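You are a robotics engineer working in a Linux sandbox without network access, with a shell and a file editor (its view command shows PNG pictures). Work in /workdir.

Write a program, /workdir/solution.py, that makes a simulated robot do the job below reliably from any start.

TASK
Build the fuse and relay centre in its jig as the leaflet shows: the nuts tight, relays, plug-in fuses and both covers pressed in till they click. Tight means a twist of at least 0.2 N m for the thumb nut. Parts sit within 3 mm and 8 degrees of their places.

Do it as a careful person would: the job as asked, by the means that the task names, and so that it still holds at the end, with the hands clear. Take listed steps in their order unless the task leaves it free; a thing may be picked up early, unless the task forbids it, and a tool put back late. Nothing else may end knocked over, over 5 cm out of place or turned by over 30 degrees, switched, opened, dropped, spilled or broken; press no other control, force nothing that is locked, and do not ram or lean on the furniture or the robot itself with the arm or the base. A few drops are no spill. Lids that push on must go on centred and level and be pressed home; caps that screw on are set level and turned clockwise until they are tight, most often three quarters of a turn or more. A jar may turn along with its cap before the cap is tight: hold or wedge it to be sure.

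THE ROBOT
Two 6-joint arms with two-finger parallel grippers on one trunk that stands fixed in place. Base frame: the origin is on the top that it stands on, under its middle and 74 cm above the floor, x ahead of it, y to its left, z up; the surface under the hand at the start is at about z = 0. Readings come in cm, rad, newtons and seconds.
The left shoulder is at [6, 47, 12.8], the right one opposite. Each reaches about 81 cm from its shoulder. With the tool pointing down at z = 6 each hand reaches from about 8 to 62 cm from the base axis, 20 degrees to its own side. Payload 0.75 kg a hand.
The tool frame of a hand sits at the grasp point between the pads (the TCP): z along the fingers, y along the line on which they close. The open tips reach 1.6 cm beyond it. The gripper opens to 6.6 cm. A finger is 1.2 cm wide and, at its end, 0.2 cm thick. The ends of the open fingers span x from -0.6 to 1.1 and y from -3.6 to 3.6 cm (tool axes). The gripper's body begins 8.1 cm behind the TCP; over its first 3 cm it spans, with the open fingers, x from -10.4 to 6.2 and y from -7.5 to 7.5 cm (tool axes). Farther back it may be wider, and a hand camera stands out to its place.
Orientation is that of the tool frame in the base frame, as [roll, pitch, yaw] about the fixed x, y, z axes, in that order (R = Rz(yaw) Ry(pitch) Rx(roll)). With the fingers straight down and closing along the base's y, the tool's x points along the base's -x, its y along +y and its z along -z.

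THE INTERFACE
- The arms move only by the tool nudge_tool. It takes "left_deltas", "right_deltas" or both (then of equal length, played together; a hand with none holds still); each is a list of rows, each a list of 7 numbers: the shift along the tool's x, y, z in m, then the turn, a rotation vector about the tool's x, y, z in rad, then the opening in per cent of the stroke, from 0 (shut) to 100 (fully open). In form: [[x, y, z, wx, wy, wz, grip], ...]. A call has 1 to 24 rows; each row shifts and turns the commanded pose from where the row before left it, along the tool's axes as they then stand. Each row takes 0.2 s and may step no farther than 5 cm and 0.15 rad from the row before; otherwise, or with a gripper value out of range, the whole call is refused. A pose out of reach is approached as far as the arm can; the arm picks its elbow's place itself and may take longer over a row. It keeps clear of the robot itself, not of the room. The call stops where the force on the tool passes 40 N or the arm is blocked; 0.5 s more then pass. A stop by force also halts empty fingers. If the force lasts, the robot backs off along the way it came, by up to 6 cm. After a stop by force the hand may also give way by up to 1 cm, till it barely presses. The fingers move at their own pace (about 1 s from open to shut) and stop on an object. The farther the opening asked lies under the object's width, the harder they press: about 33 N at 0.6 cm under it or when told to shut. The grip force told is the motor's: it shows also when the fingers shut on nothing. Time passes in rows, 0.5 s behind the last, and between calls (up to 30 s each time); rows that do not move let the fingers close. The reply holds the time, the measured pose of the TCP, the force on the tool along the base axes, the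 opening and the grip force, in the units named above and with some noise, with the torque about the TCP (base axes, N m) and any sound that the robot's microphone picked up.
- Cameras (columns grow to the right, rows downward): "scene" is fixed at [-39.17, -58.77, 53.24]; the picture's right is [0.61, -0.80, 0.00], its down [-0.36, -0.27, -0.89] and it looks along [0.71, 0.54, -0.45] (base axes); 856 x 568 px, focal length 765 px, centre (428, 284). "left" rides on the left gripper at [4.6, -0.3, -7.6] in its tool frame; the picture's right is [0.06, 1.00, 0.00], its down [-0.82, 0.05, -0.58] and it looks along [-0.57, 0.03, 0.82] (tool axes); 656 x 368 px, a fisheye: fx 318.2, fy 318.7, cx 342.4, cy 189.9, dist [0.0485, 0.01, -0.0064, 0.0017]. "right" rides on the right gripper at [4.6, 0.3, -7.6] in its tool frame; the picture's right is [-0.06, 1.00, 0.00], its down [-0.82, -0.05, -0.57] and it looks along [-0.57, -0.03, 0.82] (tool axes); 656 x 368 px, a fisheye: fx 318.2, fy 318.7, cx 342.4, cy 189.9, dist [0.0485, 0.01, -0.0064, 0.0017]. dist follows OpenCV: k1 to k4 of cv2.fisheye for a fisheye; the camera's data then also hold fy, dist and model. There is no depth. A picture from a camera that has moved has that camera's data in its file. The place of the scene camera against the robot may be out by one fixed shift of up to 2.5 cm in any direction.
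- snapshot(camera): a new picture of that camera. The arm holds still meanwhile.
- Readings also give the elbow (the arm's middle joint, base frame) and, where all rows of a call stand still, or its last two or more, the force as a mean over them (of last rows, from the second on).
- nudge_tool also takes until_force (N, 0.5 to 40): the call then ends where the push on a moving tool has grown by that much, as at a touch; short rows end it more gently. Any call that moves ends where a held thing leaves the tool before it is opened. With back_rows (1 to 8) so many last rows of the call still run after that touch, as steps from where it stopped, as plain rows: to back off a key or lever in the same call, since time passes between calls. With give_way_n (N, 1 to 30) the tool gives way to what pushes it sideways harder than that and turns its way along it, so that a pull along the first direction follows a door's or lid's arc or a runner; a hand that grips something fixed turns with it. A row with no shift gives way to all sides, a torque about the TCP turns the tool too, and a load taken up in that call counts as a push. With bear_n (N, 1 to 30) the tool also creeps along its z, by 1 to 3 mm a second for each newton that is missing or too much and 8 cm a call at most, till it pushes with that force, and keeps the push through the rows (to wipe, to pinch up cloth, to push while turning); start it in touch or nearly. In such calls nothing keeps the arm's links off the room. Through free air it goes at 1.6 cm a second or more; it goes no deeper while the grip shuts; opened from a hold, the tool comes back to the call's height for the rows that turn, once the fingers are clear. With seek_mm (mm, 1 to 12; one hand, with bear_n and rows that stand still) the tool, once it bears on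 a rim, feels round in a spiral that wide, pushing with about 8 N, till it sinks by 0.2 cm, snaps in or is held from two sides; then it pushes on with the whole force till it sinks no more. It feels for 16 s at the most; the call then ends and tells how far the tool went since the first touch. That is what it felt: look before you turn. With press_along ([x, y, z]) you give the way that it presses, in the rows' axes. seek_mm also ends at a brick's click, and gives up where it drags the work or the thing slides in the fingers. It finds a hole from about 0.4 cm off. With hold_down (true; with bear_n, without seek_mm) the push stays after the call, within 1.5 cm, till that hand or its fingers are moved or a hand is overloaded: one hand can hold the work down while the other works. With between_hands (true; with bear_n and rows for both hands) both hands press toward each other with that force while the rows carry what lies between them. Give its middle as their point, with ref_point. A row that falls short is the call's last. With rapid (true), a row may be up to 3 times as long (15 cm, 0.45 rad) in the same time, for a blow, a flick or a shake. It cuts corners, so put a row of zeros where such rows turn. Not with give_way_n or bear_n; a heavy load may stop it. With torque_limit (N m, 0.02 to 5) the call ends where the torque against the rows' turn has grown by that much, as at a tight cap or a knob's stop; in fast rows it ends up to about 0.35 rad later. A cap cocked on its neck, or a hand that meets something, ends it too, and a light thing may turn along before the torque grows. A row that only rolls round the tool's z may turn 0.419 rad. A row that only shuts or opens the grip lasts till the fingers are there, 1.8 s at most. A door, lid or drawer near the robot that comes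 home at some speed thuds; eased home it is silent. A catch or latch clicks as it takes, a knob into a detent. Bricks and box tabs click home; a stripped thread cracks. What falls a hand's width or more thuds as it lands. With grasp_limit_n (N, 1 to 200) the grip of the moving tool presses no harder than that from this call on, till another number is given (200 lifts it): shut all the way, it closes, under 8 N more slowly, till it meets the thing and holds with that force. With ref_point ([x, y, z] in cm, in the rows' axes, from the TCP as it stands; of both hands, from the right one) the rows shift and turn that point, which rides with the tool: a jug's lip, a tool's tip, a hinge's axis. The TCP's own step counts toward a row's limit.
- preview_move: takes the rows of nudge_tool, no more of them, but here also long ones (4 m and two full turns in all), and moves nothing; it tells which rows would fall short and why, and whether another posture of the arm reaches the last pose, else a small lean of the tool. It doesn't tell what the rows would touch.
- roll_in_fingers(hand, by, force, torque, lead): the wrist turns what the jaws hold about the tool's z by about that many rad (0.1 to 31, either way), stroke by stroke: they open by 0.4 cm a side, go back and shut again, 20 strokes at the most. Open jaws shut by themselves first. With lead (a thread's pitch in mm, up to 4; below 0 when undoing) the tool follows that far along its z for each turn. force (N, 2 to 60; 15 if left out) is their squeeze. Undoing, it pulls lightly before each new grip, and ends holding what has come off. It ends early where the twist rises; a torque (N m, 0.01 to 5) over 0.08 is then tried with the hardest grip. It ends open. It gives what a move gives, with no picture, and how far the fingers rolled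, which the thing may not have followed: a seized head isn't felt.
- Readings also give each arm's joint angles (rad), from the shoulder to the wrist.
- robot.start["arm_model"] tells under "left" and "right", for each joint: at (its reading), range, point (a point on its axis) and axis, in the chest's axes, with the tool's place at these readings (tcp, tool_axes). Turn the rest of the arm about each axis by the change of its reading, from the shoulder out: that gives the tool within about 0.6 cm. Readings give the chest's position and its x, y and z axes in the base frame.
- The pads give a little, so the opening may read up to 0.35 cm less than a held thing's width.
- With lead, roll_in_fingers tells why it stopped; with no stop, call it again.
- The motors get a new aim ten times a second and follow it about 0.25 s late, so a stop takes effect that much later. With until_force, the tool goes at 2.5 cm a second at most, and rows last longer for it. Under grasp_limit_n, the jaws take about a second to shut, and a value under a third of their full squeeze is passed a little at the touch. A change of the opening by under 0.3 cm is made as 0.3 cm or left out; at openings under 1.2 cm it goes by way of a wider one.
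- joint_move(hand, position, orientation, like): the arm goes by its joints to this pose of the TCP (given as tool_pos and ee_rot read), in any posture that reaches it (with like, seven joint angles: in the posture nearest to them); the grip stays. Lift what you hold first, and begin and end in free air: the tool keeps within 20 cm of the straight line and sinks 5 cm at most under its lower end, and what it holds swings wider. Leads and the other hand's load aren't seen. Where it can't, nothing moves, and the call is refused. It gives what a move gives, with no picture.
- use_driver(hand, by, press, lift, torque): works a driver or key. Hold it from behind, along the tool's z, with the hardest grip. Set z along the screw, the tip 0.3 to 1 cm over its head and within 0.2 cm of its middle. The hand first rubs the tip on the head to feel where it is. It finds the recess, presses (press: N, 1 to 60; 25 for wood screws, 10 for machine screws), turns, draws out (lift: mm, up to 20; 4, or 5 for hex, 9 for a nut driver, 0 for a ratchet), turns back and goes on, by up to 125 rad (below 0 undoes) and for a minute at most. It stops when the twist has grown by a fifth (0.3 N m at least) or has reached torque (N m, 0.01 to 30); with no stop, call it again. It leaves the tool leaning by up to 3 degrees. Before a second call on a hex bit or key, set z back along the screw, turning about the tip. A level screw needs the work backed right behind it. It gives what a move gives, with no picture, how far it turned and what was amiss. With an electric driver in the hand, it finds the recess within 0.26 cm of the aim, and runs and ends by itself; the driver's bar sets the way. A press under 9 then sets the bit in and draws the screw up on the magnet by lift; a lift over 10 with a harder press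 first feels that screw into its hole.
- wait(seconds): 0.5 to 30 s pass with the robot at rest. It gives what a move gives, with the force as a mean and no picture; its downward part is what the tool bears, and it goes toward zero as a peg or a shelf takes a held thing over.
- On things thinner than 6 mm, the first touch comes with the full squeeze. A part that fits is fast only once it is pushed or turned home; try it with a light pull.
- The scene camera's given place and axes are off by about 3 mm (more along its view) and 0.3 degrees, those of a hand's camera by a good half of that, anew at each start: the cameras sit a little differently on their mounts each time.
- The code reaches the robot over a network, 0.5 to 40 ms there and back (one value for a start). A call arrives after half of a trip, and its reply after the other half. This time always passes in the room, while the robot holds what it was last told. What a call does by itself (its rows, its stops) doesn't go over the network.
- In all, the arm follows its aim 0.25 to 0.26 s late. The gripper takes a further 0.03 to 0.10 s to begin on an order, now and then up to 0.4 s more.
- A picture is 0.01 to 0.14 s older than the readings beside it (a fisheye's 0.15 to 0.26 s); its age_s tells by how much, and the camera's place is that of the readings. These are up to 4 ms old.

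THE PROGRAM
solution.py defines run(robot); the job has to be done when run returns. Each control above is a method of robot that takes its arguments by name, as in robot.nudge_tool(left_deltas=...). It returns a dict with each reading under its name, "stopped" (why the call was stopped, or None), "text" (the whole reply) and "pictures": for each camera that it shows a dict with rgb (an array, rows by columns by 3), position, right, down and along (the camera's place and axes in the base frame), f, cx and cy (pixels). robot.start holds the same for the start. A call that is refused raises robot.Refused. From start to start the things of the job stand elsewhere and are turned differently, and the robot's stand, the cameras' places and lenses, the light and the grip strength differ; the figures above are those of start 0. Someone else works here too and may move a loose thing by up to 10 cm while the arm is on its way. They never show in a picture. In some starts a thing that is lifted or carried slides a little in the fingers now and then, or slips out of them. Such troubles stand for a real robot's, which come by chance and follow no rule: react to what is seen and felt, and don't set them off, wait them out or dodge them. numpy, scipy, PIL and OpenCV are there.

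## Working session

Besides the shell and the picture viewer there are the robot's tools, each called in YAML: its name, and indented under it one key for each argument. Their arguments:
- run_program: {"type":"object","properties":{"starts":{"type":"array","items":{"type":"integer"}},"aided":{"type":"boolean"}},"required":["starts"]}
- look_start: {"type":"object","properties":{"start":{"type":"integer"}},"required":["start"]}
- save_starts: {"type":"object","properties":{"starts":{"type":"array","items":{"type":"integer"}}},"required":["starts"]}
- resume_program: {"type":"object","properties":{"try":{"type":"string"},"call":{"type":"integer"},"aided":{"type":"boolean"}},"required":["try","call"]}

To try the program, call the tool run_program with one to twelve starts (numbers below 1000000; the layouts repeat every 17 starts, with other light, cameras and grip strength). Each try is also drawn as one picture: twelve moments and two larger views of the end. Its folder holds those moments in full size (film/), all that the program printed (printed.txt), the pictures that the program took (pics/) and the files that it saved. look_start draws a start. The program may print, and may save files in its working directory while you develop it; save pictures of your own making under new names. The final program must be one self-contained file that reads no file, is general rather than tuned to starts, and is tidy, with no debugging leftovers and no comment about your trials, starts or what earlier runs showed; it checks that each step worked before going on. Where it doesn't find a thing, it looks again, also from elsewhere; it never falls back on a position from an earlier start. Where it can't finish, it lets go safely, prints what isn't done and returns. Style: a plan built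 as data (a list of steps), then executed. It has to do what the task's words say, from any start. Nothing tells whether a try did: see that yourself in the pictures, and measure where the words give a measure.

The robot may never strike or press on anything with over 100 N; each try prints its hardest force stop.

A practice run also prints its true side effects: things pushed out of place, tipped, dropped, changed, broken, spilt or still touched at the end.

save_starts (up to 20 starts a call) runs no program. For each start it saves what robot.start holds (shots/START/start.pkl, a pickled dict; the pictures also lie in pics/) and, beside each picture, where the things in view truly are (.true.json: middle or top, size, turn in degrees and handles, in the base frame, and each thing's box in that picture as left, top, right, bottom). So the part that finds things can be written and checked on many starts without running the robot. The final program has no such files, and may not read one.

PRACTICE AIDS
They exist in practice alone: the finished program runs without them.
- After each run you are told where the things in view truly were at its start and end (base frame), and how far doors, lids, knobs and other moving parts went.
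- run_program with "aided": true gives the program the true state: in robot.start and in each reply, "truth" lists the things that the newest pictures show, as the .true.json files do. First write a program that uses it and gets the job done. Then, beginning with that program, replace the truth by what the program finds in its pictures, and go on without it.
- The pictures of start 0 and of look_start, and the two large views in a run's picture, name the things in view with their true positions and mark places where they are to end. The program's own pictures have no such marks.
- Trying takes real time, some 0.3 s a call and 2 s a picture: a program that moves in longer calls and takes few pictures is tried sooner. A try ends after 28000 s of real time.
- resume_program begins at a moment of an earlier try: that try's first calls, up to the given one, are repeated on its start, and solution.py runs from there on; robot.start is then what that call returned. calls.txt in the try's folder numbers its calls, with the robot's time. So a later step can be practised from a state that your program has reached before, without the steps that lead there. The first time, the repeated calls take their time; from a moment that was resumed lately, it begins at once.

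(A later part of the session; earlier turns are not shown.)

```bash
cd /workdir; cat src/60_calib.py src/62_find.py src/63_spot.py src/65_recognise.py src/70_bench.py src/72_startup.py
```

```text
# ---------------------------------------------------------------- calibrating the arms on the fuse box

def find_fingers(arm, views):
    """Corrects the camera's place on the hand by where the open fingers show in it."""
    fingers = Shape(finger_solids(views[0].opening), step=0.2)
    views = [view.unmasked() for view in views]
    for view in views:
        view.pose = arm.read_mount
    spread = [0.4, 0.4, 0.4, 0.002, 0.002, 0.002]
    starts = [shift(x, y, z) for x in (-0.25, 0.25) for y in (-0.3, 0.0, 0.3) for z in (-0.3, 0.3)]
    rough = max((fit_shape(views[:2], fingers, np.eye(4), np.eye(4), spread, (10, 5, 3), start=start)
                 for start in starts), key=lambda fit: fit.score)
    fit = fit_shape(views, fingers, np.eye(4), np.eye(4), spread, (4, 2.5, 2), start=rough.pose)
    if fit.score > 0.5:
        arm.mount = arm.finger_mount = inv(fit.pose) @ arm.read_mount
    return fit


def relief(grey, known):
    """What is lighter or darker than its surroundings, where the picture is known."""
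    def blur(image, width):
        return cv2.GaussianBlur(image * known, (0, 0), width) / (cv2.GaussianBlur(known, (0, 0), width) + 1e-3)

    level = np.log(grey + 8).astype(np.float32)
    return np.clip(blur(level, 1.0) - blur(level, 5.0), -0.6, 0.6) * known


def box_sketch(yaw, step):
    """The box's top in shades of grey, as a level picture would show it."""
    x, y, _ = np.moveaxis(apply(rot_z(-yaw), level_grid((-12, 12), (-17, 17), 0.0, step)), -1, 0)
    x = np.abs(x)
    grey = np.where((x < 5.3) & (np.abs(y) < 13.9), 60.0, 110.0)
    grey[(x < 5.2) & (np.abs(y - 3.05) < 0.38)] = 20
    for column, (length, width) in zip(POCKET_COLUMNS, POCKET_SIZES):
        grey[(np.abs(x - ROW) < length / 2) & (np.abs(y - column) < width / 2)] = 22
        grey[(x < 0.8) & (np.abs(y - column) < 0.5)] = 115
    for column in STUD_COLUMNS:
        grey[np.hypot(x - ROW, y - column) < 0.95] = 130
    grey[(np.abs(x - ROW) < 0.35) & (np.abs(y - 8.7) < 1.15)] = 115
    return relief(grey, np.ones(grey.shape, np.float32)) * ((x < 6.0) & (np.abs(y) < 14.5)).astype(np.float32)


def fit_box(view, guess, loose=False, hiders=()):
    frame = guess @ shift(z=DECK)
    if loose:
        return fit_shape([view], BOX, guess, frame, [1.5, 1.5, 1.5, 0.08, 0.08, 0.08], (12, 8, 5, 3, 2, 2), hiders)
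    return fit_shape([view], BOX, guess, frame, [0.3, 0.3, 0.3, 0.01, 0.01, 0.01], (6, 3, 2, 2), hiders)


def search_box(view):
    """Looks for the box all over a picture."""
    step, matches = 0.2, []
    sketches = [(yaw, box_sketch(yaw, step)) for yaw in np.arange(-32, 33, 4) * DEG]
    for height in (DECK - 1.5, DECK, DECK + 1.5):
        grid = level_grid((8, 56), (-36, 36), height, step)
        pixels = view.project(grid)
        picture = relief(sample(view.grey, pixels), view.shows(pixels).astype(np.float32))
        for yaw, sketch in sketches:
            _, match, _, (column, row) = cv2.minMaxLoc(cv2.matchTemplate(picture, sketch, cv2.TM_CCORR))
            matches.append((match, shift(*(grid[row, column] + (12, 17, -DECK))) @ rot_z(yaw)))
    matches.sort(key=lambda match: -match[0])
    return max((fit_box(view, pose, loose=True) for _, pose in matches[:4]), key=lambda fit: fit.score)


def calibrate(sightings, box):
    """Finds the box's pose and each arm's errors from sightings: (arm, joint readings, the box in the camera).

    An arm's errors are its six joint offsets, the shift of its camera and how far its shoulder has sunk.
    """
    arms = list({arm.hand: arm for arm, _, _ in sightings}.values())
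    usual = np.array([0.0] * 9 + [0.3])
    spread = np.array([0.025, 0.015, 0.02, 0.05, 0.04, 0.05, 0.06, 0.06, 0.06, 0.15])

    def unpack(values):
        return shift(*values[:2]) @ rot_z(values[2]), values[3:].reshape(-1, 10)

    def errors(values):
        pose, own = unpack(values)
        rows = [((own - usual) / spread).ravel()]
        for arm, q, seen in sightings:
            mine = own[arms.index(arm)]
            expected = raised(arm.read_kin.forward(q + mine[:6]), -mine[9])
            tool = pose @ inv(shift(*mine[6:9]) @ arm.finger_mount @ seen)
            rows.append(to_twist(inv(expected) @ tool) / [0.06, 0.06, 0.06, 0.004, 0.004, 0.003])
        return np.concatenate(rows)

    first = np.concatenate([box[:2, 3], [heading(box[:, 0])]] + [usual] * len(arms))
    result = optimize.least_squares(errors, first, loss="soft_l1", f_scale=2.0, x_scale="jac", max_nfev=30)
    box, own = unpack(result.x)
    for arm, mine in zip(arms, own):
        arm.offsets, arm.mount = mine[:6], shift(*mine[6:9]) @ arm.finger_mount
        arm.kin.shoulder = arm.read_kin.shoulder - mine[9] * UP
    return box, float(np.median(np.abs(result.fun[own.size:])))
# ---------------------------------------------------------------- finding things on the table

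TABLE = (-3.0, 72.0), (-58.0, 58.0)


def level_slopes(views, grid, paint):
    """Where a paint rises sharply on a level grid, along x and y, as most pictures have it."""
    total, count = np.zeros(grid.shape[:2] + (2,), np.float32), np.zeros(grid.shape[:2], np.float32)
    for view in views:
        pixels = view.project(grid)
        known = cv2.erode(view.shows(pixels).astype(np.float32), np.ones((5, 5))) * (view.steepness(grid) > 0.4)
        amount = cv2.GaussianBlur(np.log(sample(view.image, pixels) + 8) @ np.float32(PROBES[paint]), (0, 0), 0.8)
        slope = np.stack(np.gradient(amount), -1)
        total += slope * (known / (np.linalg.norm(slope, axis=-1) + 0.06))[..., None]
        count += known
    total /= count[..., None] + 1.0
    return total - cv2.GaussianBlur(total, (0, 0), 3.0)


def search_outlines(views, solids, yaws, region, things):
    """The likeliest poses on the table for a thing, by the level, centred rectangles on top of its solids."""
    step, fields = 0.3, []
    for solid in solids:
        corner = solid.corners.max(0)
        grid = level_grid(*region, corner[2], step)
        fields.append((level_slopes(views, grid, solid.paint), corner[:2]))
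    floor = (grid * (1, 1, 0) + 0.2 * UP)[::3, ::3]
    taken = np.min([thing.bodies.distance(floor.reshape(-1, 3)) for thing in things], axis=0).reshape(floor.shape[:2]) < 0.7
    free = 1 - cv2.resize(np.float32(taken), grid.shape[1::-1])
    matches = []
    for yaw in yaws:
        match = np.zeros(grid.shape[:2], np.float32)
        for slopes, half in fields:
            reach = int(norm(half) / step) + 3
            around = apply(rot_z(-yaw), level_grid((-reach, reach + 1), (-reach, reach + 1), 0.0, 1.0) * step)
            inside = np.clip(np.min(half - np.abs(around[..., :2]), -1) / (1.5 * step), -1, 1)
            for k, kernel in enumerate(np.gradient(inside / half.sum())):
                match += cv2.filter2D(slopes[..., k] * free, -1, np.float32(kernel), borderType=cv2.BORDER_CONSTANT)
        place = np.unravel_index(np.argmax(match * free), match.shape)
        matches.append((match[place] * step / 8, shift(*grid[place][:2]) @ rot_z(yaw)))
    return sorted(matches, key=lambda match: -match[0])


def find_standing(views, shape, solids, things, yaws):
    """The best fit of a large thing that stands level on the table."""
    floor = shift(z=-shape.low[2])
    fits = []
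    for _, pose in search_outlines(views, [solid.moved(floor) for solid in solids], np.array(yaws) * DEG, TABLE, things)[:2]:
        near = [view for view in views if view.steepness(pose[:3, 3]) > 0.45]
        hiders = [thing.bodies for thing in things if thing.shape.opaque]
        for turn in (0.0, math.pi) if len(shape.solids) + shape.is_mark.sum() > 2 else (0.0,):
            start = pose @ rot_z(turn) @ floor
            fits.append(fit_shape(near, shape, start, start, (0.5, 0.5, 0.02, 0.002, 0.002, 0.05), (6, 3, 2), hiders))
    return max(fits, key=lambda fit: fit.score)
# Each paint's colour, as the logarithms of red over green and of green over blue.
HUES = {"red": (1.55, 0.1), "yellow": (0.2, 1.75), "orange": (0.76, 1.2), "copper": (0.67, 0.63),
        "green": (-1.12, 0.8), "blue": (-0.8, -0.73), "purple": (0.6, -0.95)}
# Each grey paint: the logarithm of its brightness against the table's, how far that may be off,
# how much lighter it is than a ring round it, and that ring's radius.
GREYS = {"dark": (-1.6, 0.9, -0.7, 2.5), "plain": (0.05, 0.5, 0.15, 1.7), "bright": (0.4, 0.5, 0.4, 1.7)}
LEVELS = (0.6, 1.4, 2.2, 3.1, 4.2, 5.2)


@functools.lru_cache(40)
def table_brightness(view):
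    pixels = view.project(level_grid(*TABLE, 0.0, 2.0).reshape(-1, 3))
    return float(np.percentile(np.append(sample(view.grey, pixels[view.shows(pixels)]), 120.0), 60))


def tones(view, pixels):
    """At each pixel, the logarithms of red over green, of green over blue and of its brightness over the table's."""
    red, green, blue = np.moveaxis(np.log(sample(view.image, pixels) + 8), -1, 0)
    return red - green, green - blue, (red + green + blue) / 3 - math.log(table_brightness(view) + 8)


def likeness(paint, first, second, level):
    """How much such tones look like a colour (0 to 1); for the grey paints, how bright they are."""
    if paint in GREYS:
        return level + np.maximum(np.abs(first), np.abs(second)) * (1.0 if paint == "dark" else -1.5)
    a, b = (part / math.hypot(*HUES[paint]) ** 2 for part in HUES[paint])
    along, across = a * first + b * second, b * first - a * second
    return np.clip(4 * along - 1.6, 0, 1) * np.clip(1.8 - 9 * np.abs(across), 0, 1) * np.clip(5 - 3 * along, 0, 1)


def stand_out(paint, middle, ring):
    """How well a spot stands out in a paint, from the likeness in its middle and on a ring round it."""
    if paint in HUES:
        return middle
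    level, leeway, contrast, _ = GREYS[paint]
    lighter = np.clip((middle - np.array(list(ring))) / contrast, -1, 1).mean(0)
    return np.clip(lighter, 0, 1) ** 2 * np.clip(2 - 2 * np.abs(middle - level) / leeway, 0, 1)


def ring_for(paint):
    return circle(0, 0, GREYS[paint][3] if paint in GREYS else 1.7, 12)


def agreement(views, paint, place, things):
    """How well a spot stands out in those pictures in which nothing hides it."""
    points = place + np.c_[np.vstack([circle(0, 0, 0.55, 6), ring_for(paint)]), np.zeros(18)]
    hiders = [thing.bodies for thing in things if thing.shape.opaque and thing.near(place, 25)]
    merits = []
    for view in views:
        pixels = view.project(points)
        if view.steepness(place) > 0.5 and view.shows(pixels[:6]).all():
            if not any(bodies.hide(points[:6], view.pose[:3, 3]).any() for bodies in hiders):
                values = likeness(paint, *tones(view, pixels))
                merits.append(stand_out(paint, values[:6].mean(), values[6:]))
    return float(sum(merits) / (len(merits) + 0.5))


def spots(views, kinds, things, region=TABLE):
    """Places where the pictures agree on something small in a kind's paint: (how well, kind, place), the best first."""
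    step = 0.4
    grids = np.stack([level_grid(*region, level, step) for level in LEVELS])
    room = np.stack([cv2.resize(np.min([[thing.bodies.distance(row) for row in grid[::2, ::2]] for thing in things], axis=0),
                                grid.shape[1::-1]) for grid in grids])
    total, count = np.zeros((len(kinds),) + room.shape, np.float32), np.zeros(room.shape, np.float32)
    for view in views:
        for level, grid in enumerate(grids):
            pixels = view.project(grid)
            weight, seen = view.shows(pixels) & (view.steepness(grid) > 0.5), tones(view, pixels)
            count[level] += weight
            for kind, own in zip(kinds, total):
                values = likeness(kind.paint, *seen)
                ring = (np.roll(values, offset, (0, 1)) for offset in np.round(ring_for(kind.paint) / step).astype(int))
                own[level] += weight * stand_out(kind.paint, cv2.GaussianBlur(values, (0, 0), 0.5 / step), ring)
    found = []
    for kind, own in zip(kinds, total):
        merit = ndimage.gaussian_filter(own / (count + 0.7), 0.5) * (room > 0.27 * np.min(kind.shape.high - kind.shape.low))
        peaks = (merit == ndimage.maximum_filter(merit, 7)) & (merit > 0.1)
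        for place in grids[peaks][np.argsort(-merit[peaks])[:8]]:
            found.append((agreement(views, kind.paint, place, things), kind, place))
    return sorted(found, key=lambda spot: -spot[0])
# ---------------------------------------------------------------- telling how a part lies

LEVEL, LEANING = (0.5, 0.5, 0.4, 0.01, 0.01, 0.2), (0.4, 0.4, 0.4, 0.2, 0.2, 0.2)


def reaches_for(views, point, lengths):
    """Lengths at a point, as numbers of pixels."""
    scale = np.mean([view.focal[0] / norm(view.pose[:3, 3] - point) for view in views])
    return [max(2.0, round(2 * length * scale) / 2) for length in lengths]


def refit(views, kind, pose, hiders, spread=LEANING, lengths=(0.35, 0.2, 0.12, 0.08)):
    core = apply(pose, kind.core)
    return fit_shape(views, kind.shape, pose, shift(*core), spread, reaches_for(views, core, lengths), hiders)


def turn_between(kind, a, b):
    """The angle between two poses of a part, but for the turns that leave it the same."""
    traces = [np.trace(a[:3, :3].T @ b[:3, :3] @ turn[:3, :3]) for turn in kind.turns]
    return math.acos(float(np.clip((max(traces) - 1) / 2, -1, 1)))


def lean(kind, pose):
    """How far a part leans from the nearest way to lie on a level top."""
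    ups = np.array([rest[2, :3] * sign for rest in kind.rests for sign in ((1, 1, 1), (-1, -1, 1))])
    up = pose[2, :3] if len(kind.turns) <= 2 else np.array([math.hypot(*pose[2, :2]), 0.0, pose[2, 2]])
    return math.acos(min(1.0, float(np.max(ups @ up))))


def oddness(kind, pose, things):
    """How far a part would have to reach into things, or to hover, to lie like this."""
    points = apply(pose, kind.points)
    if pose[2, 2] > 0.98 and any(norm(apply(inv(thing.pose), pose[:3, 3])[:2] - hole) < 0.6 for thing in things for hole in thing.shape.holes):
        return 0.0
    beside, below = clearance(things, points), float(points[:, 2].min())
    odd = max(0.0, -min(beside, below) - 0.15) + max(0.0, min(beside, below) - 0.25)
    return odd + (min(0.5, max(0.0, beside - 0.35)) if lean(kind, pose) > 8 * DEG else 0.0)


def aligned(views, kind, pose, hiders):
    """The pictures, each shifted by the little that makes it agree with the others about a part."""
    shifted = [copy.copy(view) for view in views]
    for view in shifted:
        fit = refit([view], kind, pose, hiders, (0.12, 0.12, 0.03, 0.002, 0.002, 0.01), (0.25, 0.12))
        view.pose = pose @ inv(fit.pose) @ view.pose
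    return shifted


def recognise(pictures, kind, core, things):
    """The best fit of a kind of part about a place; its doubt is how well another way of lying fits, from 0 to 1."""
    things = [thing for thing in things if thing.near(core, 12)]
    hiders, views = [thing.bodies for thing in things if thing.shape.opaque], pictures

    def judged(fit):
        fit.worth = fit.seen * max(0.01, fit.score - 0.15) * math.exp(-0.5 * min(1.0, oddness(kind, fit.pose, things)))
        return fit

    def refined(poses, spread, count):
        rough = [judged(refit(views[:3], kind, pose, hiders, spread, (0.5, 0.25))) for pose in poses]
        chosen = []
        for fit in sorted(rough, key=lambda fit: -fit.worth):
            if len(chosen) < count and not any(turn_between(kind, fit.pose, other) < 15 * DEG for other in chosen):
                chosen.append(fit.pose)
        return [judged(refit(views, kind, pose, hiders)) for pose in chosen]

    def variants(pose):
        middle = shift(*apply(pose, kind.core))
        tipped = [middle @ rot_z(yaw * DEG) @ rot_x(0.4) @ rot_z(-yaw * DEG) @ inv(middle) @ pose for yaw in range(0, 360, 60)]
        turned = [pose @ shift(*kind.core) @ turn @ shift(*-kind.core) for turn in QUARTER_TURNS]
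        return tipped + turned + [pose @ shift(*offset) for offset in 0.8 * np.vstack([np.eye(3), -np.eye(3)])]

    seeds = [shift(*core) @ rot_z(yaw * DEG) @ rest @ shift(*-kind.core) for rest in kind.rests
             for yaw in np.arange(0, 360 / len(kind.turns) if abs(rest[2, 2]) > 0.99 else 360, 20)]
    fits = refined(seeds, LEVEL, 6)
    if max(fit.score for fit in fits) < 0.45:
        fits += refined([seed @ shift(*kind.core) @ tip @ shift(*-kind.core) for seed in seeds[:18]
                         for tip in (rot_y(0.45), rot_y(-0.45), rot_z(0.45), rot_z(-0.45))], LEANING, 5)
    for _ in range(3):
        best = max(fits, key=lambda fit: fit.worth)
        views = aligned(pictures, kind, best.pose, hiders)
        best = judged(refit(views, kind, best.pose, hiders, lengths=(0.12, 0.08)))
        fits = [best] + refined(variants(best.pose), LEANING, 5)
        if max(fit.worth for fit in fits) <= 1.03 * best.worth:
            break
    best = max(fits, key=lambda fit: fit.worth)
    best.doubt = max([fit.worth / (best.worth + 1e-6) for fit in fits if turn_between(kind, fit.pose, best.pose) > 30 * DEG] + [0.0])
    return best
# ---------------------------------------------------------------- the bench and the ways over it

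class Bench:
    """What stands on the table, and how an arm gets about among it."""

    def __init__(self, robot):
        self.robot = robot
        self.arms = {hand: Arm(robot, hand) for hand in ("left", "right")}
        self.box = None
        self.parts, self.false_spots = [], []
        self.fixtures = [Thing(POLE, np.eye(4))]
        self.fixtures += [Thing(ARM_BASE, shift(*arm.kin.shoulder[:2])) for arm in self.arms.values()]
        self.unknown = [Thing(FAR_SIDE, np.eye(4))]

    def things(self, *but):
        but += tuple(arm.held for arm in self.arms.values())
        return [thing for thing in [self.box, *self.fixtures, *self.unknown, *self.parts] if thing and thing not in but]

    def hiders(self, point, *but):
        """What may stand between a camera and this point."""
        return [thing.bodies for thing in self.things(*but) if thing.shape.opaque and thing.near(point, 8 + thing.shape.high[2])]

    def loose(self, kind):
        return [part for part in self.parts if part.kind is kind and not part.fitted]

    def room(self, arm, q, opening, things):
        """How much room the hand, its load and the forearm have to spare: among things, and over the table."""
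        frames = arm.kin.frames(q)
        points, margins = hand_points(opening), HAND_MARGINS
        if arm.held:
            load = apply(arm.in_hand, arm.held.kind.points)
            points, margins = np.vstack([points, load]), np.concatenate([margins, np.full(len(load), 0.15)])
        points = np.vstack([apply(frames[-1], points), np.linspace(frames[2][:3, 3], frames[4][:3, 3], 9)])
        margins = np.concatenate([margins, np.full(9, 4.5)])
        return clearance(things, points, margins), float(np.min(points[:, 2] - margins))

    def way(self, arm, goal):
        """The lowest way to these joint angles that keeps clear of everything, or else the roomiest."""
        things, start = self.things(), arm.joints
        opening = arm.opening if arm.held else max(arm.opening, arm.grip)

        def room(q):
            return min(self.room(arm, q, opening, things))

        def lifted(q, angle):
            return q - (0.0, min(angle, max(0.0, q[1] + 1.0)), 0.0, 0.0, 0.0, 0.0)

        def unfolded(q, angle):
            return q - (0.0, 0.3 * angle, angle, 0.0, -min(angle, max(0.0, 1.9 - q[4])), 0.0)

        def tucked(q):
            return np.array([q[0], -0.3, 1.6, q[3], q[4], q[5]])

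        ways = [[start, goal]]
        for angle in (0.07, 0.15, 0.25, 0.4, 0.6):
            ends = [[lifted(q, angle), *([unfolded(q, 1.5 * angle)] if q[2] > 2.0 else [])] for q in (start, goal)]
            ways += [[start, a, b, goal] for a in ends[0] for b in ends[1]]
        ways += [[start, by(start, 0.2), tucked(start), tucked(goal), by(goal, 0.2), goal] for by in (lifted, unfolded)]
        first, last = room(start), room(goal)
        least, best = 2.4, None
        for stops in ways:
            path = [q for a, b in zip(stops, stops[1:]) for q in arm.swing(a, b)]
            probes = [q for a, b in zip([start] + path, path) for q in ((a + b) / 2, b)]
            tips = np.array([arm.kin.forward(q)[:3, 3] for q in [start] + probes])
            gone = np.cumsum(np.linalg.norm(np.diff(tips, axis=0), axis=1) + 0.2)
            wanted = np.minimum(np.minimum(first + 0.15 * gone, last + 0.15 * (gone[-1] - gone)) - 0.4, 2.5)
            short = 0.0
            for q, want in zip(probes, wanted):
                spare = room(q)
                short = max(short, want - spare, 9.0 * (spare < min(first, last, 0.0) - 0.3))
                if short > least - 0.2:
                    break
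            else:
                least, best = short, path
            if least < 0.2:
                break
        if best is None:
            raise Trouble("no free way")
        return best

    def travel(self, arm, pose):
        goal = arm.kin.inverse(pose)
        if goal is None:
            raise Trouble("out of reach")
        for other in self.arms.values():
            if other is not arm and other.tool[1, 3] * other.side < 45 and pose[1, 3] * arm.side < 45:
                self.park(other)
        if not arm.aim_known:
            arm.aim_anew()
        arm.follow(self.way(arm, goal))

    def park(self, arm):
        self.travel(arm, tool_down((28.0, 52.0 * arm.side, 24.0)))
# ---------------------------------------------------------------- getting ready

# Places to look from, for the left arm: the point, its distance, and the tool's yaw and tilt in degrees.
BOX_VIEWS = [((31, 2, 3), 33, 20, -5), ((31, 6, 3), 22, 60, -22), ((31, 10, 3), 21, 0, -22), ((31, 6, 3), 21, -10, 15),
             ((31, 6, 3), 21, -80, 10), ((31, 6, 3), 21, -150, -40), ((31, 6, 3), 22, 130, -40)]

TABLE_VIEWS = [((8, 20, 0), 36, 120, -35), ((32, 38, 0), 36, 120, -35), ((62, 38, 0), 36, 120, -35),
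               ((62, 44, 0), 36, 150, -35), ((50, 50, 0), 36, -90, -21), ((44, 26, 0), 36, -90, -21),
               ((32, 26, 0), 36, -120, -21), ((26, 44, 0), 36, -120, -35), ((14, 8, 0), 36, -150, -35)]


def unfold(bench):
    """Draws both hands back from the leaflet and parks them."""
    for arm in bench.arms.values():
        arm.aim_anew()
        arm.move(make_pose(arm.tool, (26.0, arm.tool[1, 3] + 3 * arm.side, 26.0)))
        bench.park(arm)


def look_round(bench, arm, places):
    views = []
    for (x, y, z), distance, yaw, tilt in places:
        point = np.array([x, y * arm.side, z])
        pose = viewpoint(point, distance, heading(point - arm.kin.shoulder) + arm.side * yaw * DEG, tilt * DEG)
        if arm.reach(pose) is not None:
            bench.travel(arm, pose)
            views.append(arm.look())
    return views


def calibrate_arms(bench):
    """Looks at the box from all round with each hand; gives the pictures."""
    sightings, views, box = [], {}, None
    for arm in bench.arms.values():
        views[arm] = look_round(bench, arm, BOX_VIEWS)
        find_fingers(arm, views[arm])
        for view in views[arm]:
            arm.place(view)
            fit = search_box(view)
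            if fit.score > 0.55 and fit.seen > 150:
                sightings.append((arm, view.q, inv(view.pose) @ fit.pose))
                box = fit.pose
        if sum(sighting[0] is arm for sighting in sightings) < 3:
            raise Trouble("the box was not found")
    box, _ = calibrate(sightings, box)
    bench.box = Thing(BOX, box)
    for arm in views:
        for view in views[arm]:
            arm.place(view)
    return views
```

```bash
cd /workdir; cat src/74_stock.py src/75_plan.py src/80_skills.py; cat exp/rec.py exp/dev.py; cat dev/build.py
```

```text
# ---------------------------------------------------------------- taking stock of the parts

def best_views(bench, views, point, count=3):
    """The pictures that show a point best, from different sides."""
    around, hiders = point + np.c_[circle(0, 0, 1.3, 8), np.full(8, 0.4)], bench.hiders(point)
    merits, chosen = {}, []
    for view in views:
        eye = view.pose[:3, 3]
        clear = view.shows(view.project(around)) & ~np.any([bodies.hide(around, eye) for bodies in hiders] + [np.zeros(8, bool)], 0)
        if clear.sum() > 3:
            merits[view] = clear.mean() ** 2 * max(0.05, view.steepness(point)) / norm(eye - point)
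    while merits and len(chosen) < count:
        chosen.append(max(merits, key=merits.get))
        merits = {view: merit * min(1.0, 0.4 + 1.5 * angle_between(view.pose[:3, 3] - point, chosen[-1].pose[:3, 3] - point))
                  for view, merit in merits.items() if view is not chosen[-1]}
    return chosen


def take_stock(bench, views, kinds, region=TABLE):
    """Adds the small parts of these kinds that the pictures show and that are not yet on the list."""
    found = []
    for merit, kind, place in spots(views, kinds, bench.things(), region):
        lacking = NEEDED[kind] - sum(part.kind is kind for part in bench.parts)
        rivals = [part.merit for part in found if part.kind is kind and part.merit > merit]
        if merit < 0.3 or len(rivals) >= lacking or any(part.kind is kind and norm(part.core - place) < 1.8 for part in found):
            continue
        if any(kind is other and norm(place - where) < 1.5 for other, where in bench.false_spots):
            continue
        fit = recognise(best_views(bench, views, place), kind, place, bench.things())
        found.append(Part(kind, fit.pose, fit.score))
        found[-1].merit = merit * min(1.0, fit.score / 0.45) ** 2
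    for part in sorted(found, key=lambda part: -part.merit):
        if part.merit > 0.12 and sum(other.kind is part.kind for other in bench.parts) < NEEDED[part.kind]:
            if all(other.bodies.distance(part.core[None])[0] > 0.3 for other in bench.parts):
                bench.parts.append(part)
                log("  stock", part.kind.name, part.core.round(1), "merit %.2f score %.2f" % (part.merit, part.score))  # DEV


def find_covers(bench, views):
    for kind in COVERS:
        if not any(part.kind is kind for part in bench.parts):
            fit = find_standing(views, kind.shape, kind.shape.solids, bench.things(), range(0, 180, 5))
            if fit.score > 0.12:
                bench.parts.append(Part(kind, fit.pose, fit.score))
            log("  stock", kind.name, fit.pose[:3, 3].round(1), "score %.2f" % fit.score)  # DEV


def survey(bench, views=()):
    """Looks the whole table over and lists the loose parts anew; the first time, also what else stands there."""
    views = list(views)
    for arm in sorted(bench.arms.values(), key=lambda arm: arm.tool[1, 3] * arm.side):
        views += look_round(bench, arm, TABLE_VIEWS if bench.unknown else BOX_VIEWS[:3] + TABLE_VIEWS)
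    if bench.unknown:
        bench.unknown = []
        for shape, yaws in ((POCKET_TRAY, range(-90, 90, 3)), (PEG_TRAY, range(-90, 90, 3)), (LEAFLET, range(-40, 41, 2))):
            bench.fixtures.append(Thing(shape, find_standing(views, shape, shape.solids[:1], bench.things(), yaws).pose))
    bench.parts = [part for part in bench.parts if part.fitted]
    find_covers(bench, views)
    take_stock(bench, views, [kind for kind in NEEDED if kind not in COVERS])


def view_places(bench, arm, point, distance, *but):
    """Poses from which the camera sees a point: (pose, direction toward the camera, cost)."""
    things, hiders, places = bench.things(), bench.hiders(point, *but), []
    around = point + np.c_[circle(0, 0, 1.2, 8), np.full(8, 0.3)]
    for tilt in (-35, -21, -5, 10, 25):
        for yaw in range(-150, 151, 30):
            pose = viewpoint(point, distance, heading(point - arm.kin.shoulder) + yaw * DEG, tilt * DEG)
            q = arm.reach(pose)
            if q is not None and min(bench.room(arm, q, FULL_OPENING, things)) > 1.0:
                eye = (pose @ arm.mount)[:3, 3]
                hidden = np.any([bodies.hide(around, eye) for bodies in hiders] + [np.zeros(8, bool)], axis=0).mean()
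                places.append((pose, unit(eye - point), arm.effort(q) + 3 * hidden + 0.15 * abs(q[5] - arm.q[5])))
    return places


def look_closely(bench, arm, point, distance, earlier, *but):
    """A picture of a point from straight above, or else from a side that the earlier ones did not show."""
    def cost(place):
        apart = [angle_between(place[1], view.pose[:3, 3] - point) for view in earlier]
        return place[2] + (3 * max(0.0, 0.85 - min(apart)) if apart else 2 * angle_between(place[1], UP))

    arm.grip = FULL_OPENING
    for farther in (0, 5, 12):
        places = view_places(bench, arm, point, distance + farther, *but)
        if len(places) > 3:
            break
    if not places:
        raise Trouble("it cannot be seen from anywhere")
    bench.travel(arm, min(places, key=cost)[0])
    return arm.look()


def nearest_arm(bench, point, preferred):
    """The preferred arm, unless the point lies far on the other's side."""
    return preferred if norm(point[:2] - preferred.kin.shoulder[:2]) < 64 else bench.arms["left" if point[1] > 0 else "right"]


def square_about(point, half):
    return (point[0] - half, point[0] + half), (point[1] - half, point[1] + half)


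def refit_neighbours(bench, views, part):
    for thing in bench.things(part, bench.box):
        if thing.near(part.core, 7) and thing.shape not in (POLE, ARM_BASE) and not getattr(thing, "fitted", False):
            hiders = bench.hiders(part.core, thing)
            fit = fit_shape(views, thing.shape, thing.pose, thing.pose * 1, (0.4, 0.4, 0.1, 0.01, 0.01, 0.03), (9, 5, 3, 2), hiders)
            if fit.score > 0.35 and fit.seen > 25:
                thing.pose = fit.pose


def examine(bench, arm, part):
    """Finds from close by how a part lies; tells whether it is still there."""
    kind, views, fit = part.kind, [], None
    arm, distance = nearest_arm(bench, part.core, arm), 10 + 2 * kind.shape.radius
    while len(views) < 4:
        views.append(look_closely(bench, arm, part.core, distance, views, part))
        if len(views) < 2:
            continue
        things = bench.things(part)
        if kind in COVERS:
            fit = refit(views, kind, part.pose, bench.hiders(part.core, part), (0.5, 0.5, 0.2, 0.01, 0.01, 0.05), (0.8, 0.4, 0.2, 0.1))
            fit.doubt = 0.0
        else:
            near = spots(views, [kind], things, square_about(part.core, 4.5))
            near = [place for merit, _, place in near if merit > 0.25 and norm((place - part.core)[:2]) < 2.2]
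            if not near and len(views) > 2:
                return False
            fit = recognise(views, kind, near[0] if near else part.core, things)
        log("  examine", kind.name, len(views), apply(fit.pose, kind.core).round(2), "up", fit.pose[2, :3].round(2), "score %.2f doubt %.2f odd %.2f" % (fit.score, fit.doubt, oddness(kind, fit.pose, things)))  # DEV
        if fit.score > kind.clear_score * (1.0, 0.85, 0.6)[len(views) - 2] and fit.doubt < (0.72, 0.85, 1.1)[len(views) - 2]:
            part.pose, part.score = fit.pose, fit.score
            refit_neighbours(bench, views, part)
            return True
    return False


def search(bench, arm, kind, point):
    """Looks for a part round where it was lost."""
    arm, views = nearest_arm(bench, point, arm), []
    for _ in range(3):
        views.append(look_closely(bench, arm, point * (1, 1, 0) + UP, 32, views))
    if kind in COVERS:
        find_covers(bench, views)
    else:
        take_stock(bench, views, [kind], square_about(point, 16))
# ---------------------------------------------------------------- choosing grips

HOVER = 3.0
STEEPEST = math.cos(58 * DEG)


class Hold:
    """A hand at a part: the grip, the tool's pose, the opening that clears the part, and what it costs."""

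    def __init__(self, arm, grip, tool, opening, cost):
        self.arm, self.grip, self.tool, self.opening, self.cost = arm, grip, tool, opening, cost


def levelled(tool, core, share):
    """The tool's pose with this share of its sideways lean taken out."""
    closing = tool[:3, 1]
    turn = unit(np.cross(closing, UP)) * -math.asin(closing[2]) * share
    return shift(*core) @ from_twist([0.0, 0.0, 0.0, *turn]) @ shift(*-core) @ tool


def holds(bench, arm, kind, pose, grips, things, taking):
    """Every grip with which the hand can take a part at this pose, or else set it down there."""
    sunk = apply(pose, kind.shape.corners)[:, 2].min()
    sunk = sunk if sunk < 0.3 else 0.0
    pose = raised(pose, -sunk)
    found, core, itself = {}, apply(pose, kind.core), [Thing(kind.shape, pose)]
    grips = list(grips)
    _, rolls, ups = (pose[2, :3] @ np.array([grip.pose[:3, :3] for grip in grips])).T
    for index in np.flatnonzero((-ups > 0.4) & (np.abs(rolls) < (0.72 if taking else 0.1))):
        grip, down, roll = grips[index], -ups[index], abs(rolls[index])
        for share in (0.0, 0.5, 1.0) if roll > 0.1 else (0.0,):
            tool = levelled(pose @ grip.pose, core, share)
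            if apply(tool, TIP_CORNERS)[:, 2].min() - abs(tool[2, 1]) * grip.width / 2 < 0.08 or tool[2, 2] > -STEEPEST:
                continue
            q = arm.reach(tool)
            if q is None or arm.reach(raised(tool, HOVER)) is None:
                continue
            for play in (1.6, 0.8) if taking else (0.6,):
                opening = grip.width + play + 2 * roll * share
                among, over = bench.room(arm, q, opening, things)
                if among > 0 and over > 0 and clearance(itself, apply(tool, hand_points(opening))) > 0.02:
                    among = min(among, bench.room(arm, q, grip.width, things)[0])
                    cost = arm.effort(q) + (1 - down) + 0.7 * max(0.0, 1 - among / 0.7) + roll * (1 + 2 * share)
                    cost += 0.3 * (taking and play < 1)
                    if among > 0 and (grip not in found or cost < found[grip].cost):
                        found[grip] = Hold(arm, grip, raised(tool, sunk), opening, cost)
    return found


def best_pair(takes, puts):
    """The cheapest grip that serves at both ends: (cost, how to take, how to put), or None."""
    pairs = [(take.cost + put[grip].cost + grip.cost, take, put[grip]) for put in puts for grip, take in takes.items() if grip in put]
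    return min(pairs, key=lambda pair: pair[0], default=None)


def free_spots(bench, arm, things, count=2):
    """The roomiest places on the table within an arm's easy reach."""
    spots = level_grid((10, 53), (-54, 55), 1.5, 2.0).reshape(-1, 3)
    away = np.linalg.norm(spots[:, :2] - arm.kin.shoulder[:2], axis=1)
    spots, away = spots[(away > 24) & (away < 52)], away[(away > 24) & (away < 52)]
    room = np.min([thing.bodies.distance(spots) for thing in things], axis=0)
    merit = np.minimum(room, 9.0) - 0.12 * np.abs(away - 40) - 0.3 * np.maximum(0, np.abs(spots[:, 1]) - 46)
    chosen = []
    for index in np.argsort(-merit):
        if len(chosen) < count and all(norm(spots[index] - other) > 9 for other in chosen):
            chosen.append(spots[index])
    return chosen


def plan_move(bench, part, goal, fitter, height=0.0):
    """How to take a part, and how to put it at its goal or else down again so that it lies better.

    Gives the two holds and whether the second is at the goal.
    """
    kind, things = part.kind, bench.things(part)
    finals = [grip for grip in kind.grips if grip.final]
    turns = kind.turns if len(kind.turns) <= 2 else kind.turns[::3]
    fittings = [holds(bench, fitter, kind, raised(goal, height) @ turn, finals, things, False) for turn in turns]
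    finals = [grip for grip in finals if any(grip in fitting for fitting in fittings)]
    if not finals:
        raise Trouble("something is in the way at its place")
    direct = best_pair(holds(bench, fitter, kind, part.pose, finals, things, True), fittings)
    if direct and direct[0] < 3.0:
        return direct[1], direct[2], True
    options = [(direct[0] - 1.5, direct[1], direct[2], True)] if direct else []
    for arm in sorted(bench.arms.values(), key=lambda arm: arm is not fitter):
        takes = holds(bench, arm, kind, part.pose, kind.grips, things, True)
        takes = dict(sorted(takes.items(), key=lambda item: item[1].cost + item[0].cost)[:40])
        if not takes:
            continue
        shared = arm is not fitter
        spots = free_spots(bench, fitter, things, 6 if shared else 2)
        for order, rest in enumerate(kind.rests):
            same = abs(part.pose[2, :3] @ rest[2, :3]) > 0.95 and part.pose[2, 2] * rest[2, 2] > -0.5
            for spot in spots:
                for yaw in np.arange(0, 360, 30) * DEG:
                    there = kind.lying(rest, *spot[:2], yaw)
                    step = best_pair(takes, [holds(bench, arm, kind, there @ turn, takes, things, False) for turn in kind.turns])
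                    if step:
                        onward = best_pair(holds(bench, fitter, kind, there, finals, things, True), fittings)
                        rest_cost = onward[0] if onward else 20.0 if same else 10.0
                        options.append((0.4 * step[0] + rest_cost + 0.5 * order, step[1], step[2], False))
            if options and min(option[0] for option in options) < 10:
                return min(options, key=lambda option: option[0])[1:]
        if options:
            return min(options, key=lambda option: option[0])[1:]
    raise Trouble("no grip found")
# ---------------------------------------------------------------- taking and putting

def view_places(bench, arm, point, distance, *but):
    """Poses from which the camera sees a point: (pose, direction toward the camera, cost)."""
    things, hiders, places = bench.things(), bench.hiders(point, *but), []
    around = point + np.c_[circle(0, 0, 1.2, 8), np.full(8, 0.3)]
    for tilt in (-21, -5, 10, 25):
        for yaw in range(-120, 121, 30):
            pose = viewpoint(point, distance, heading(point - arm.kin.shoulder) + yaw * DEG, tilt * DEG)
            q = arm.reach(pose)
            if q is not None and min(bench.room(arm, q, FULL_OPENING, things)) > 1.0:
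                eye = (pose @ arm.mount)[:3, 3]
                hidden = np.any([bodies.hide(around, eye) for bodies in hiders] + [np.zeros(8, bool)], axis=0).mean()
                places.append((pose, unit(eye - point), arm.effort(q) + 3 * hidden + 0.1 * abs(yaw * DEG)))
    return places


def look_closely(bench, arm, point, distance, earlier, *but):
    """A picture of a point from straight above, or else from a side that the earlier ones did not show."""
    places = view_places(bench, arm, point, distance, *but) or view_places(bench, arm, point, distance + 6, *but)
    if not places:
        raise Trouble("it cannot be seen from anywhere")

    def cost(place):
        apart = [angle_between(place[1], view.pose[:3, 3] - point) for view in earlier]
        return place[2] + (3 * max(0.0, 0.85 - min(apart)) if apart else 2 * angle_between(place[1], UP))

    arm.grip = FULL_OPENING
    bench.travel(bench.use(arm), min(places, key=cost)[0])
    return arm.look()


def squeezed(in_hand, grip, core):
    """A part's pose in the hand once the pads have squared and centred it."""
    axis, middle = in_hand[:3, :3] @ grip.pose[:3, 1], apply(in_hand, core)
    turn = unit(np.cross(axis, (0, 1, 0))) * angle_between(axis, (0, 1, 0))
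    return from_twist([middle[0], 0.0, middle[2], *turn]) @ shift(*-middle) @ in_hand


def pick(bench, part, take, views):
    arm, kind = bench.use(take.arm), part.kind
    arm.grip = min(FULL_OPENING, take.opening + 2.0)
    bench.travel(arm, raised(take.tool, HOVER))
    view, hiders = arm.look(), bench.hiders(part.core, part)
    seen = refit([view], kind, part.pose, hiders, (0.2, 0.2, 0.1, 0.03, 0.03, 0.05))
    print("   last look %.2f (was %.2f) seen %.0f" % (seen.score, part.score, seen.seen), (seen.pose - part.pose)[:3, 3].round(2))
    if seen.score < 0.5 * part.score:
        raise Trouble("it is no longer where it was")
    tool = seen.pose @ inv(part.pose) @ take.tool
    part.pose = seen.pose
    arm.set_grip(take.opening)
    arm.move(raised(tool, 0.9))
    arm.settle(raised(tool, 0.9), TIP, level=0.12, height=0.2, angle=2 * DEG, tries=3)
    arm.move(tool, 1.0, free=False)
    print("   at grip", arm.miss(tool, TIP).round(2), arm.force)
    arm.set_grip(max(0.0, take.grip.width - 1.0))
    print("   shut", arm.opening, take.grip.width, arm.miss(tool, TIP).round(2))
    if not -0.45 < arm.opening - take.grip.width < 0.3:
        arm.set_grip(take.opening)
        arm.move(raised(tool, HOVER))
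        raise Trouble("the fingers missed it")
    arm.held, arm.in_hand = part, squeezed(inv(arm.tool) @ part.pose, take.grip, kind.core)
    arm.move(raised(tool, HOVER), 1.5)


def see_in_hand(arm, view):
    """Finds where the held part lies between the fingers."""
    kind = arm.held.kind
    frame = view.tool @ shift(*apply(arm.in_hand, kind.core))
    fit = fit_shape([view], kind.shape, view.tool @ arm.in_hand, frame, (0.2, 0.05, 0.15, 0.01, 0.04, 0.01), (10, 6, 4, 3))
    print("   in hand %.2f seen %.0f" % (fit.score, fit.seen), to_twist(inv(frame) @ fit.pose @ inv(view.tool @ arm.in_hand) @ frame).round(3))
    if fit.score > 0.3:
        arm.in_hand = inv(view.tool) @ fit.pose
    return fit


def let_go(arm, opening):
    part, arm.held = arm.held, None
    part.pose = arm.tool @ arm.in_hand
    arm.set_grip(opening)


def set_down(bench, put):
    arm = put.arm
    tool = put.tool @ inv(put.grip.pose) @ inv(arm.in_hand)
    bench.travel(arm, raised(tool, HOVER))
    arm.move(raised(tool, 0.8))
    arm.settle(raised(tool, 0.8), TIP, level=0.5, height=0.2, angle=2 * DEG, tries=2)
    arm.move(tool, 0.8, free=False)
    print("   put down", arm.miss(tool, TIP).round(2), arm.force)
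    let_go(arm, put.opening + 0.6)
    arm.move(raised(tool, HOVER))


def aim_at_box(bench, arm, local):
    """From a picture with the part in the hand: the tool's pose that brings the part to a pose in the box's frame."""
    view = arm.look()
    see_in_hand(arm, view)
    hiders = [Thing(arm.held.shape, view.tool @ arm.in_hand).bodies] + [part.bodies for part in bench.parts if part.fitted]
    fit = fit_box(view, bench.box.pose, hiders=hiders)
    print("   box %.2f seen %.0f" % (fit.score, fit.seen), (fit.pose @ local - bench.box.pose @ local)[:3, 3].round(2), to_twist(fit.pose @ inv(bench.box.pose))[3:].round(3))
    return (fit.pose if fit.score > 0.4 else bench.box.pose) @ local @ inv(arm.in_hand)
import pickle, time, os, sys
class Rec:
    """dev wrapper: logs each call and reply (pictures as jpg/png refs)"""
    def __init__(s, robot, keep=False):
        s.r=robot; s.Refused=robot.Refused; s.start=s.start0=robot.start; s.n=0; s.keep=keep
        s.f=open('log.pkl','wb'); s.dump('start',{},robot.start,0); s.t0=time.time()
    def dump(s,name,kw,rep,dt):
        rep=dict(rep); pics={}
        for c,p in rep.get('pictures',{}).items():
            p=dict(p); rgb=p.pop('rgb')
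            if s.keep or name=='start':
                os.makedirs('im',exist_ok=True)
                p['file']=f'im/{s.n:04d}_{c}.png'; cv2.imwrite(p['file'],rgb[:,:,::-1])
            pics[c]=p
        rep['pictures']=pics
        pickle.dump((s.n,name,kw,rep,dt),s.f); s.f.flush()
    def note(s,what,**kw):
        pickle.dump((s.n,'note:'+what,kw,{},0),s.f); s.f.flush()
    def __getattr__(s,name):
        def call(**kw):
            t=time.time()
            try: rep=getattr(s.r,name)(**kw)
            except s.Refused as e:
                s.n+=1; s.dump(name,kw,{'refused':str(e)},time.time()-t); raise
            s.n+=1; s.last=rep; s.dump(name,kw,rep,time.time()-t)
            return rep
        return call
import re
KINDS={k.name:k for k in [v for v in list(globals().values()) if isinstance(v,Kind)]}
np.set_printoptions(precision=3,suppress=True,linewidth=200)
def ckpt(b,tag='',**extra):
    r=b.robot
    st={'start':r.start0,'box':b.box.pose if b.box else None,'fix':[([n for n,s in globals().items() if s is t.shape][0],t.pose) for t in b.fixtures],
        'parts':[(p.kind.name,p.pose,p.score,p.fitted) for p in b.parts],
        'arms':{h:(a.offsets,a.mount,a.finger_mount,a.kin.shoulder,a.aim,a.bias,a.aim_known,a.grip,b.parts.index(a.held) if a.held else None,a.in_hand) for h,a in b.arms.items()},'extra':extra}
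    os.makedirs('ck',exist_ok=True); pickle.dump(st,open(f'ck/{r.n}.pkl','wb')); print('CKPT',r.n,tag)
def restore(robot,path):
    st=pickle.load(open(path,'rb')); now=robot.start; robot.start=robot.start0=st['start']; robot.n=int(os.path.basename(path)[:-4])
    b=Bench(robot); b.box=Thing(BOX,st['box']); b.fixtures=[Thing(globals()[n],p) for n,p in st['fix']]
    for n,pose,sc,f in st['parts']:
        b.parts.append(Part(KINDS[n],pose,sc)); b.parts[-1].fitted=f
    rep=robot.wait(seconds=0.5)
    for h,a in b.arms.items():
        a.offsets,a.mount,a.finger_mount,a.kin.shoulder,a.aim,a.bias,a.aim_known,a.grip,i,a.in_hand=st['arms'][h]; a.held=None if i is None else b.parts[i]; a.read(rep)
    return b,st['extra']
def sound(rep):
    return ' | '.join(l[:160] for l in rep['text'].splitlines() if not re.match(r'(left_|right_|chest|time|left joints|right joints|stops so far)',l))
def say(arm,tag,goal=None,point=(0,0,0)):
    print('   ',tag,arm.robot.n,'miss',arm.miss(goal,point).round(3) if goal is not None else arm.tool[:3,3],'F',arm.force,'w',arm.opening,sound(arm.reply))
"""python3 dev/build.py [final | exp/a.py ...]: lines ending in '# DEV' are dropped from the final build"""
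import sys,glob
parts=sorted(glob.glob('/workdir/src/*.py'))
src='\n\n'.join(open(p).read().rstrip('\n')+'\n' for p in parts)
clean=''.join(l for l in src.splitlines(True) if not l.rstrip().endswith('# DEV'))
open('/workdir/dev/sol.py','w').write(src+'\n\ndef log(*a): pass\n')
txt=clean if sys.argv[1:]==['final'] else src+''.join('\n\n'+open(e).read() for e in sys.argv[1:])
open('/workdir/solution.py','w').write(txt)
compile(txt,'solution.py','exec'); print(len(txt.splitlines()),'lines')
```

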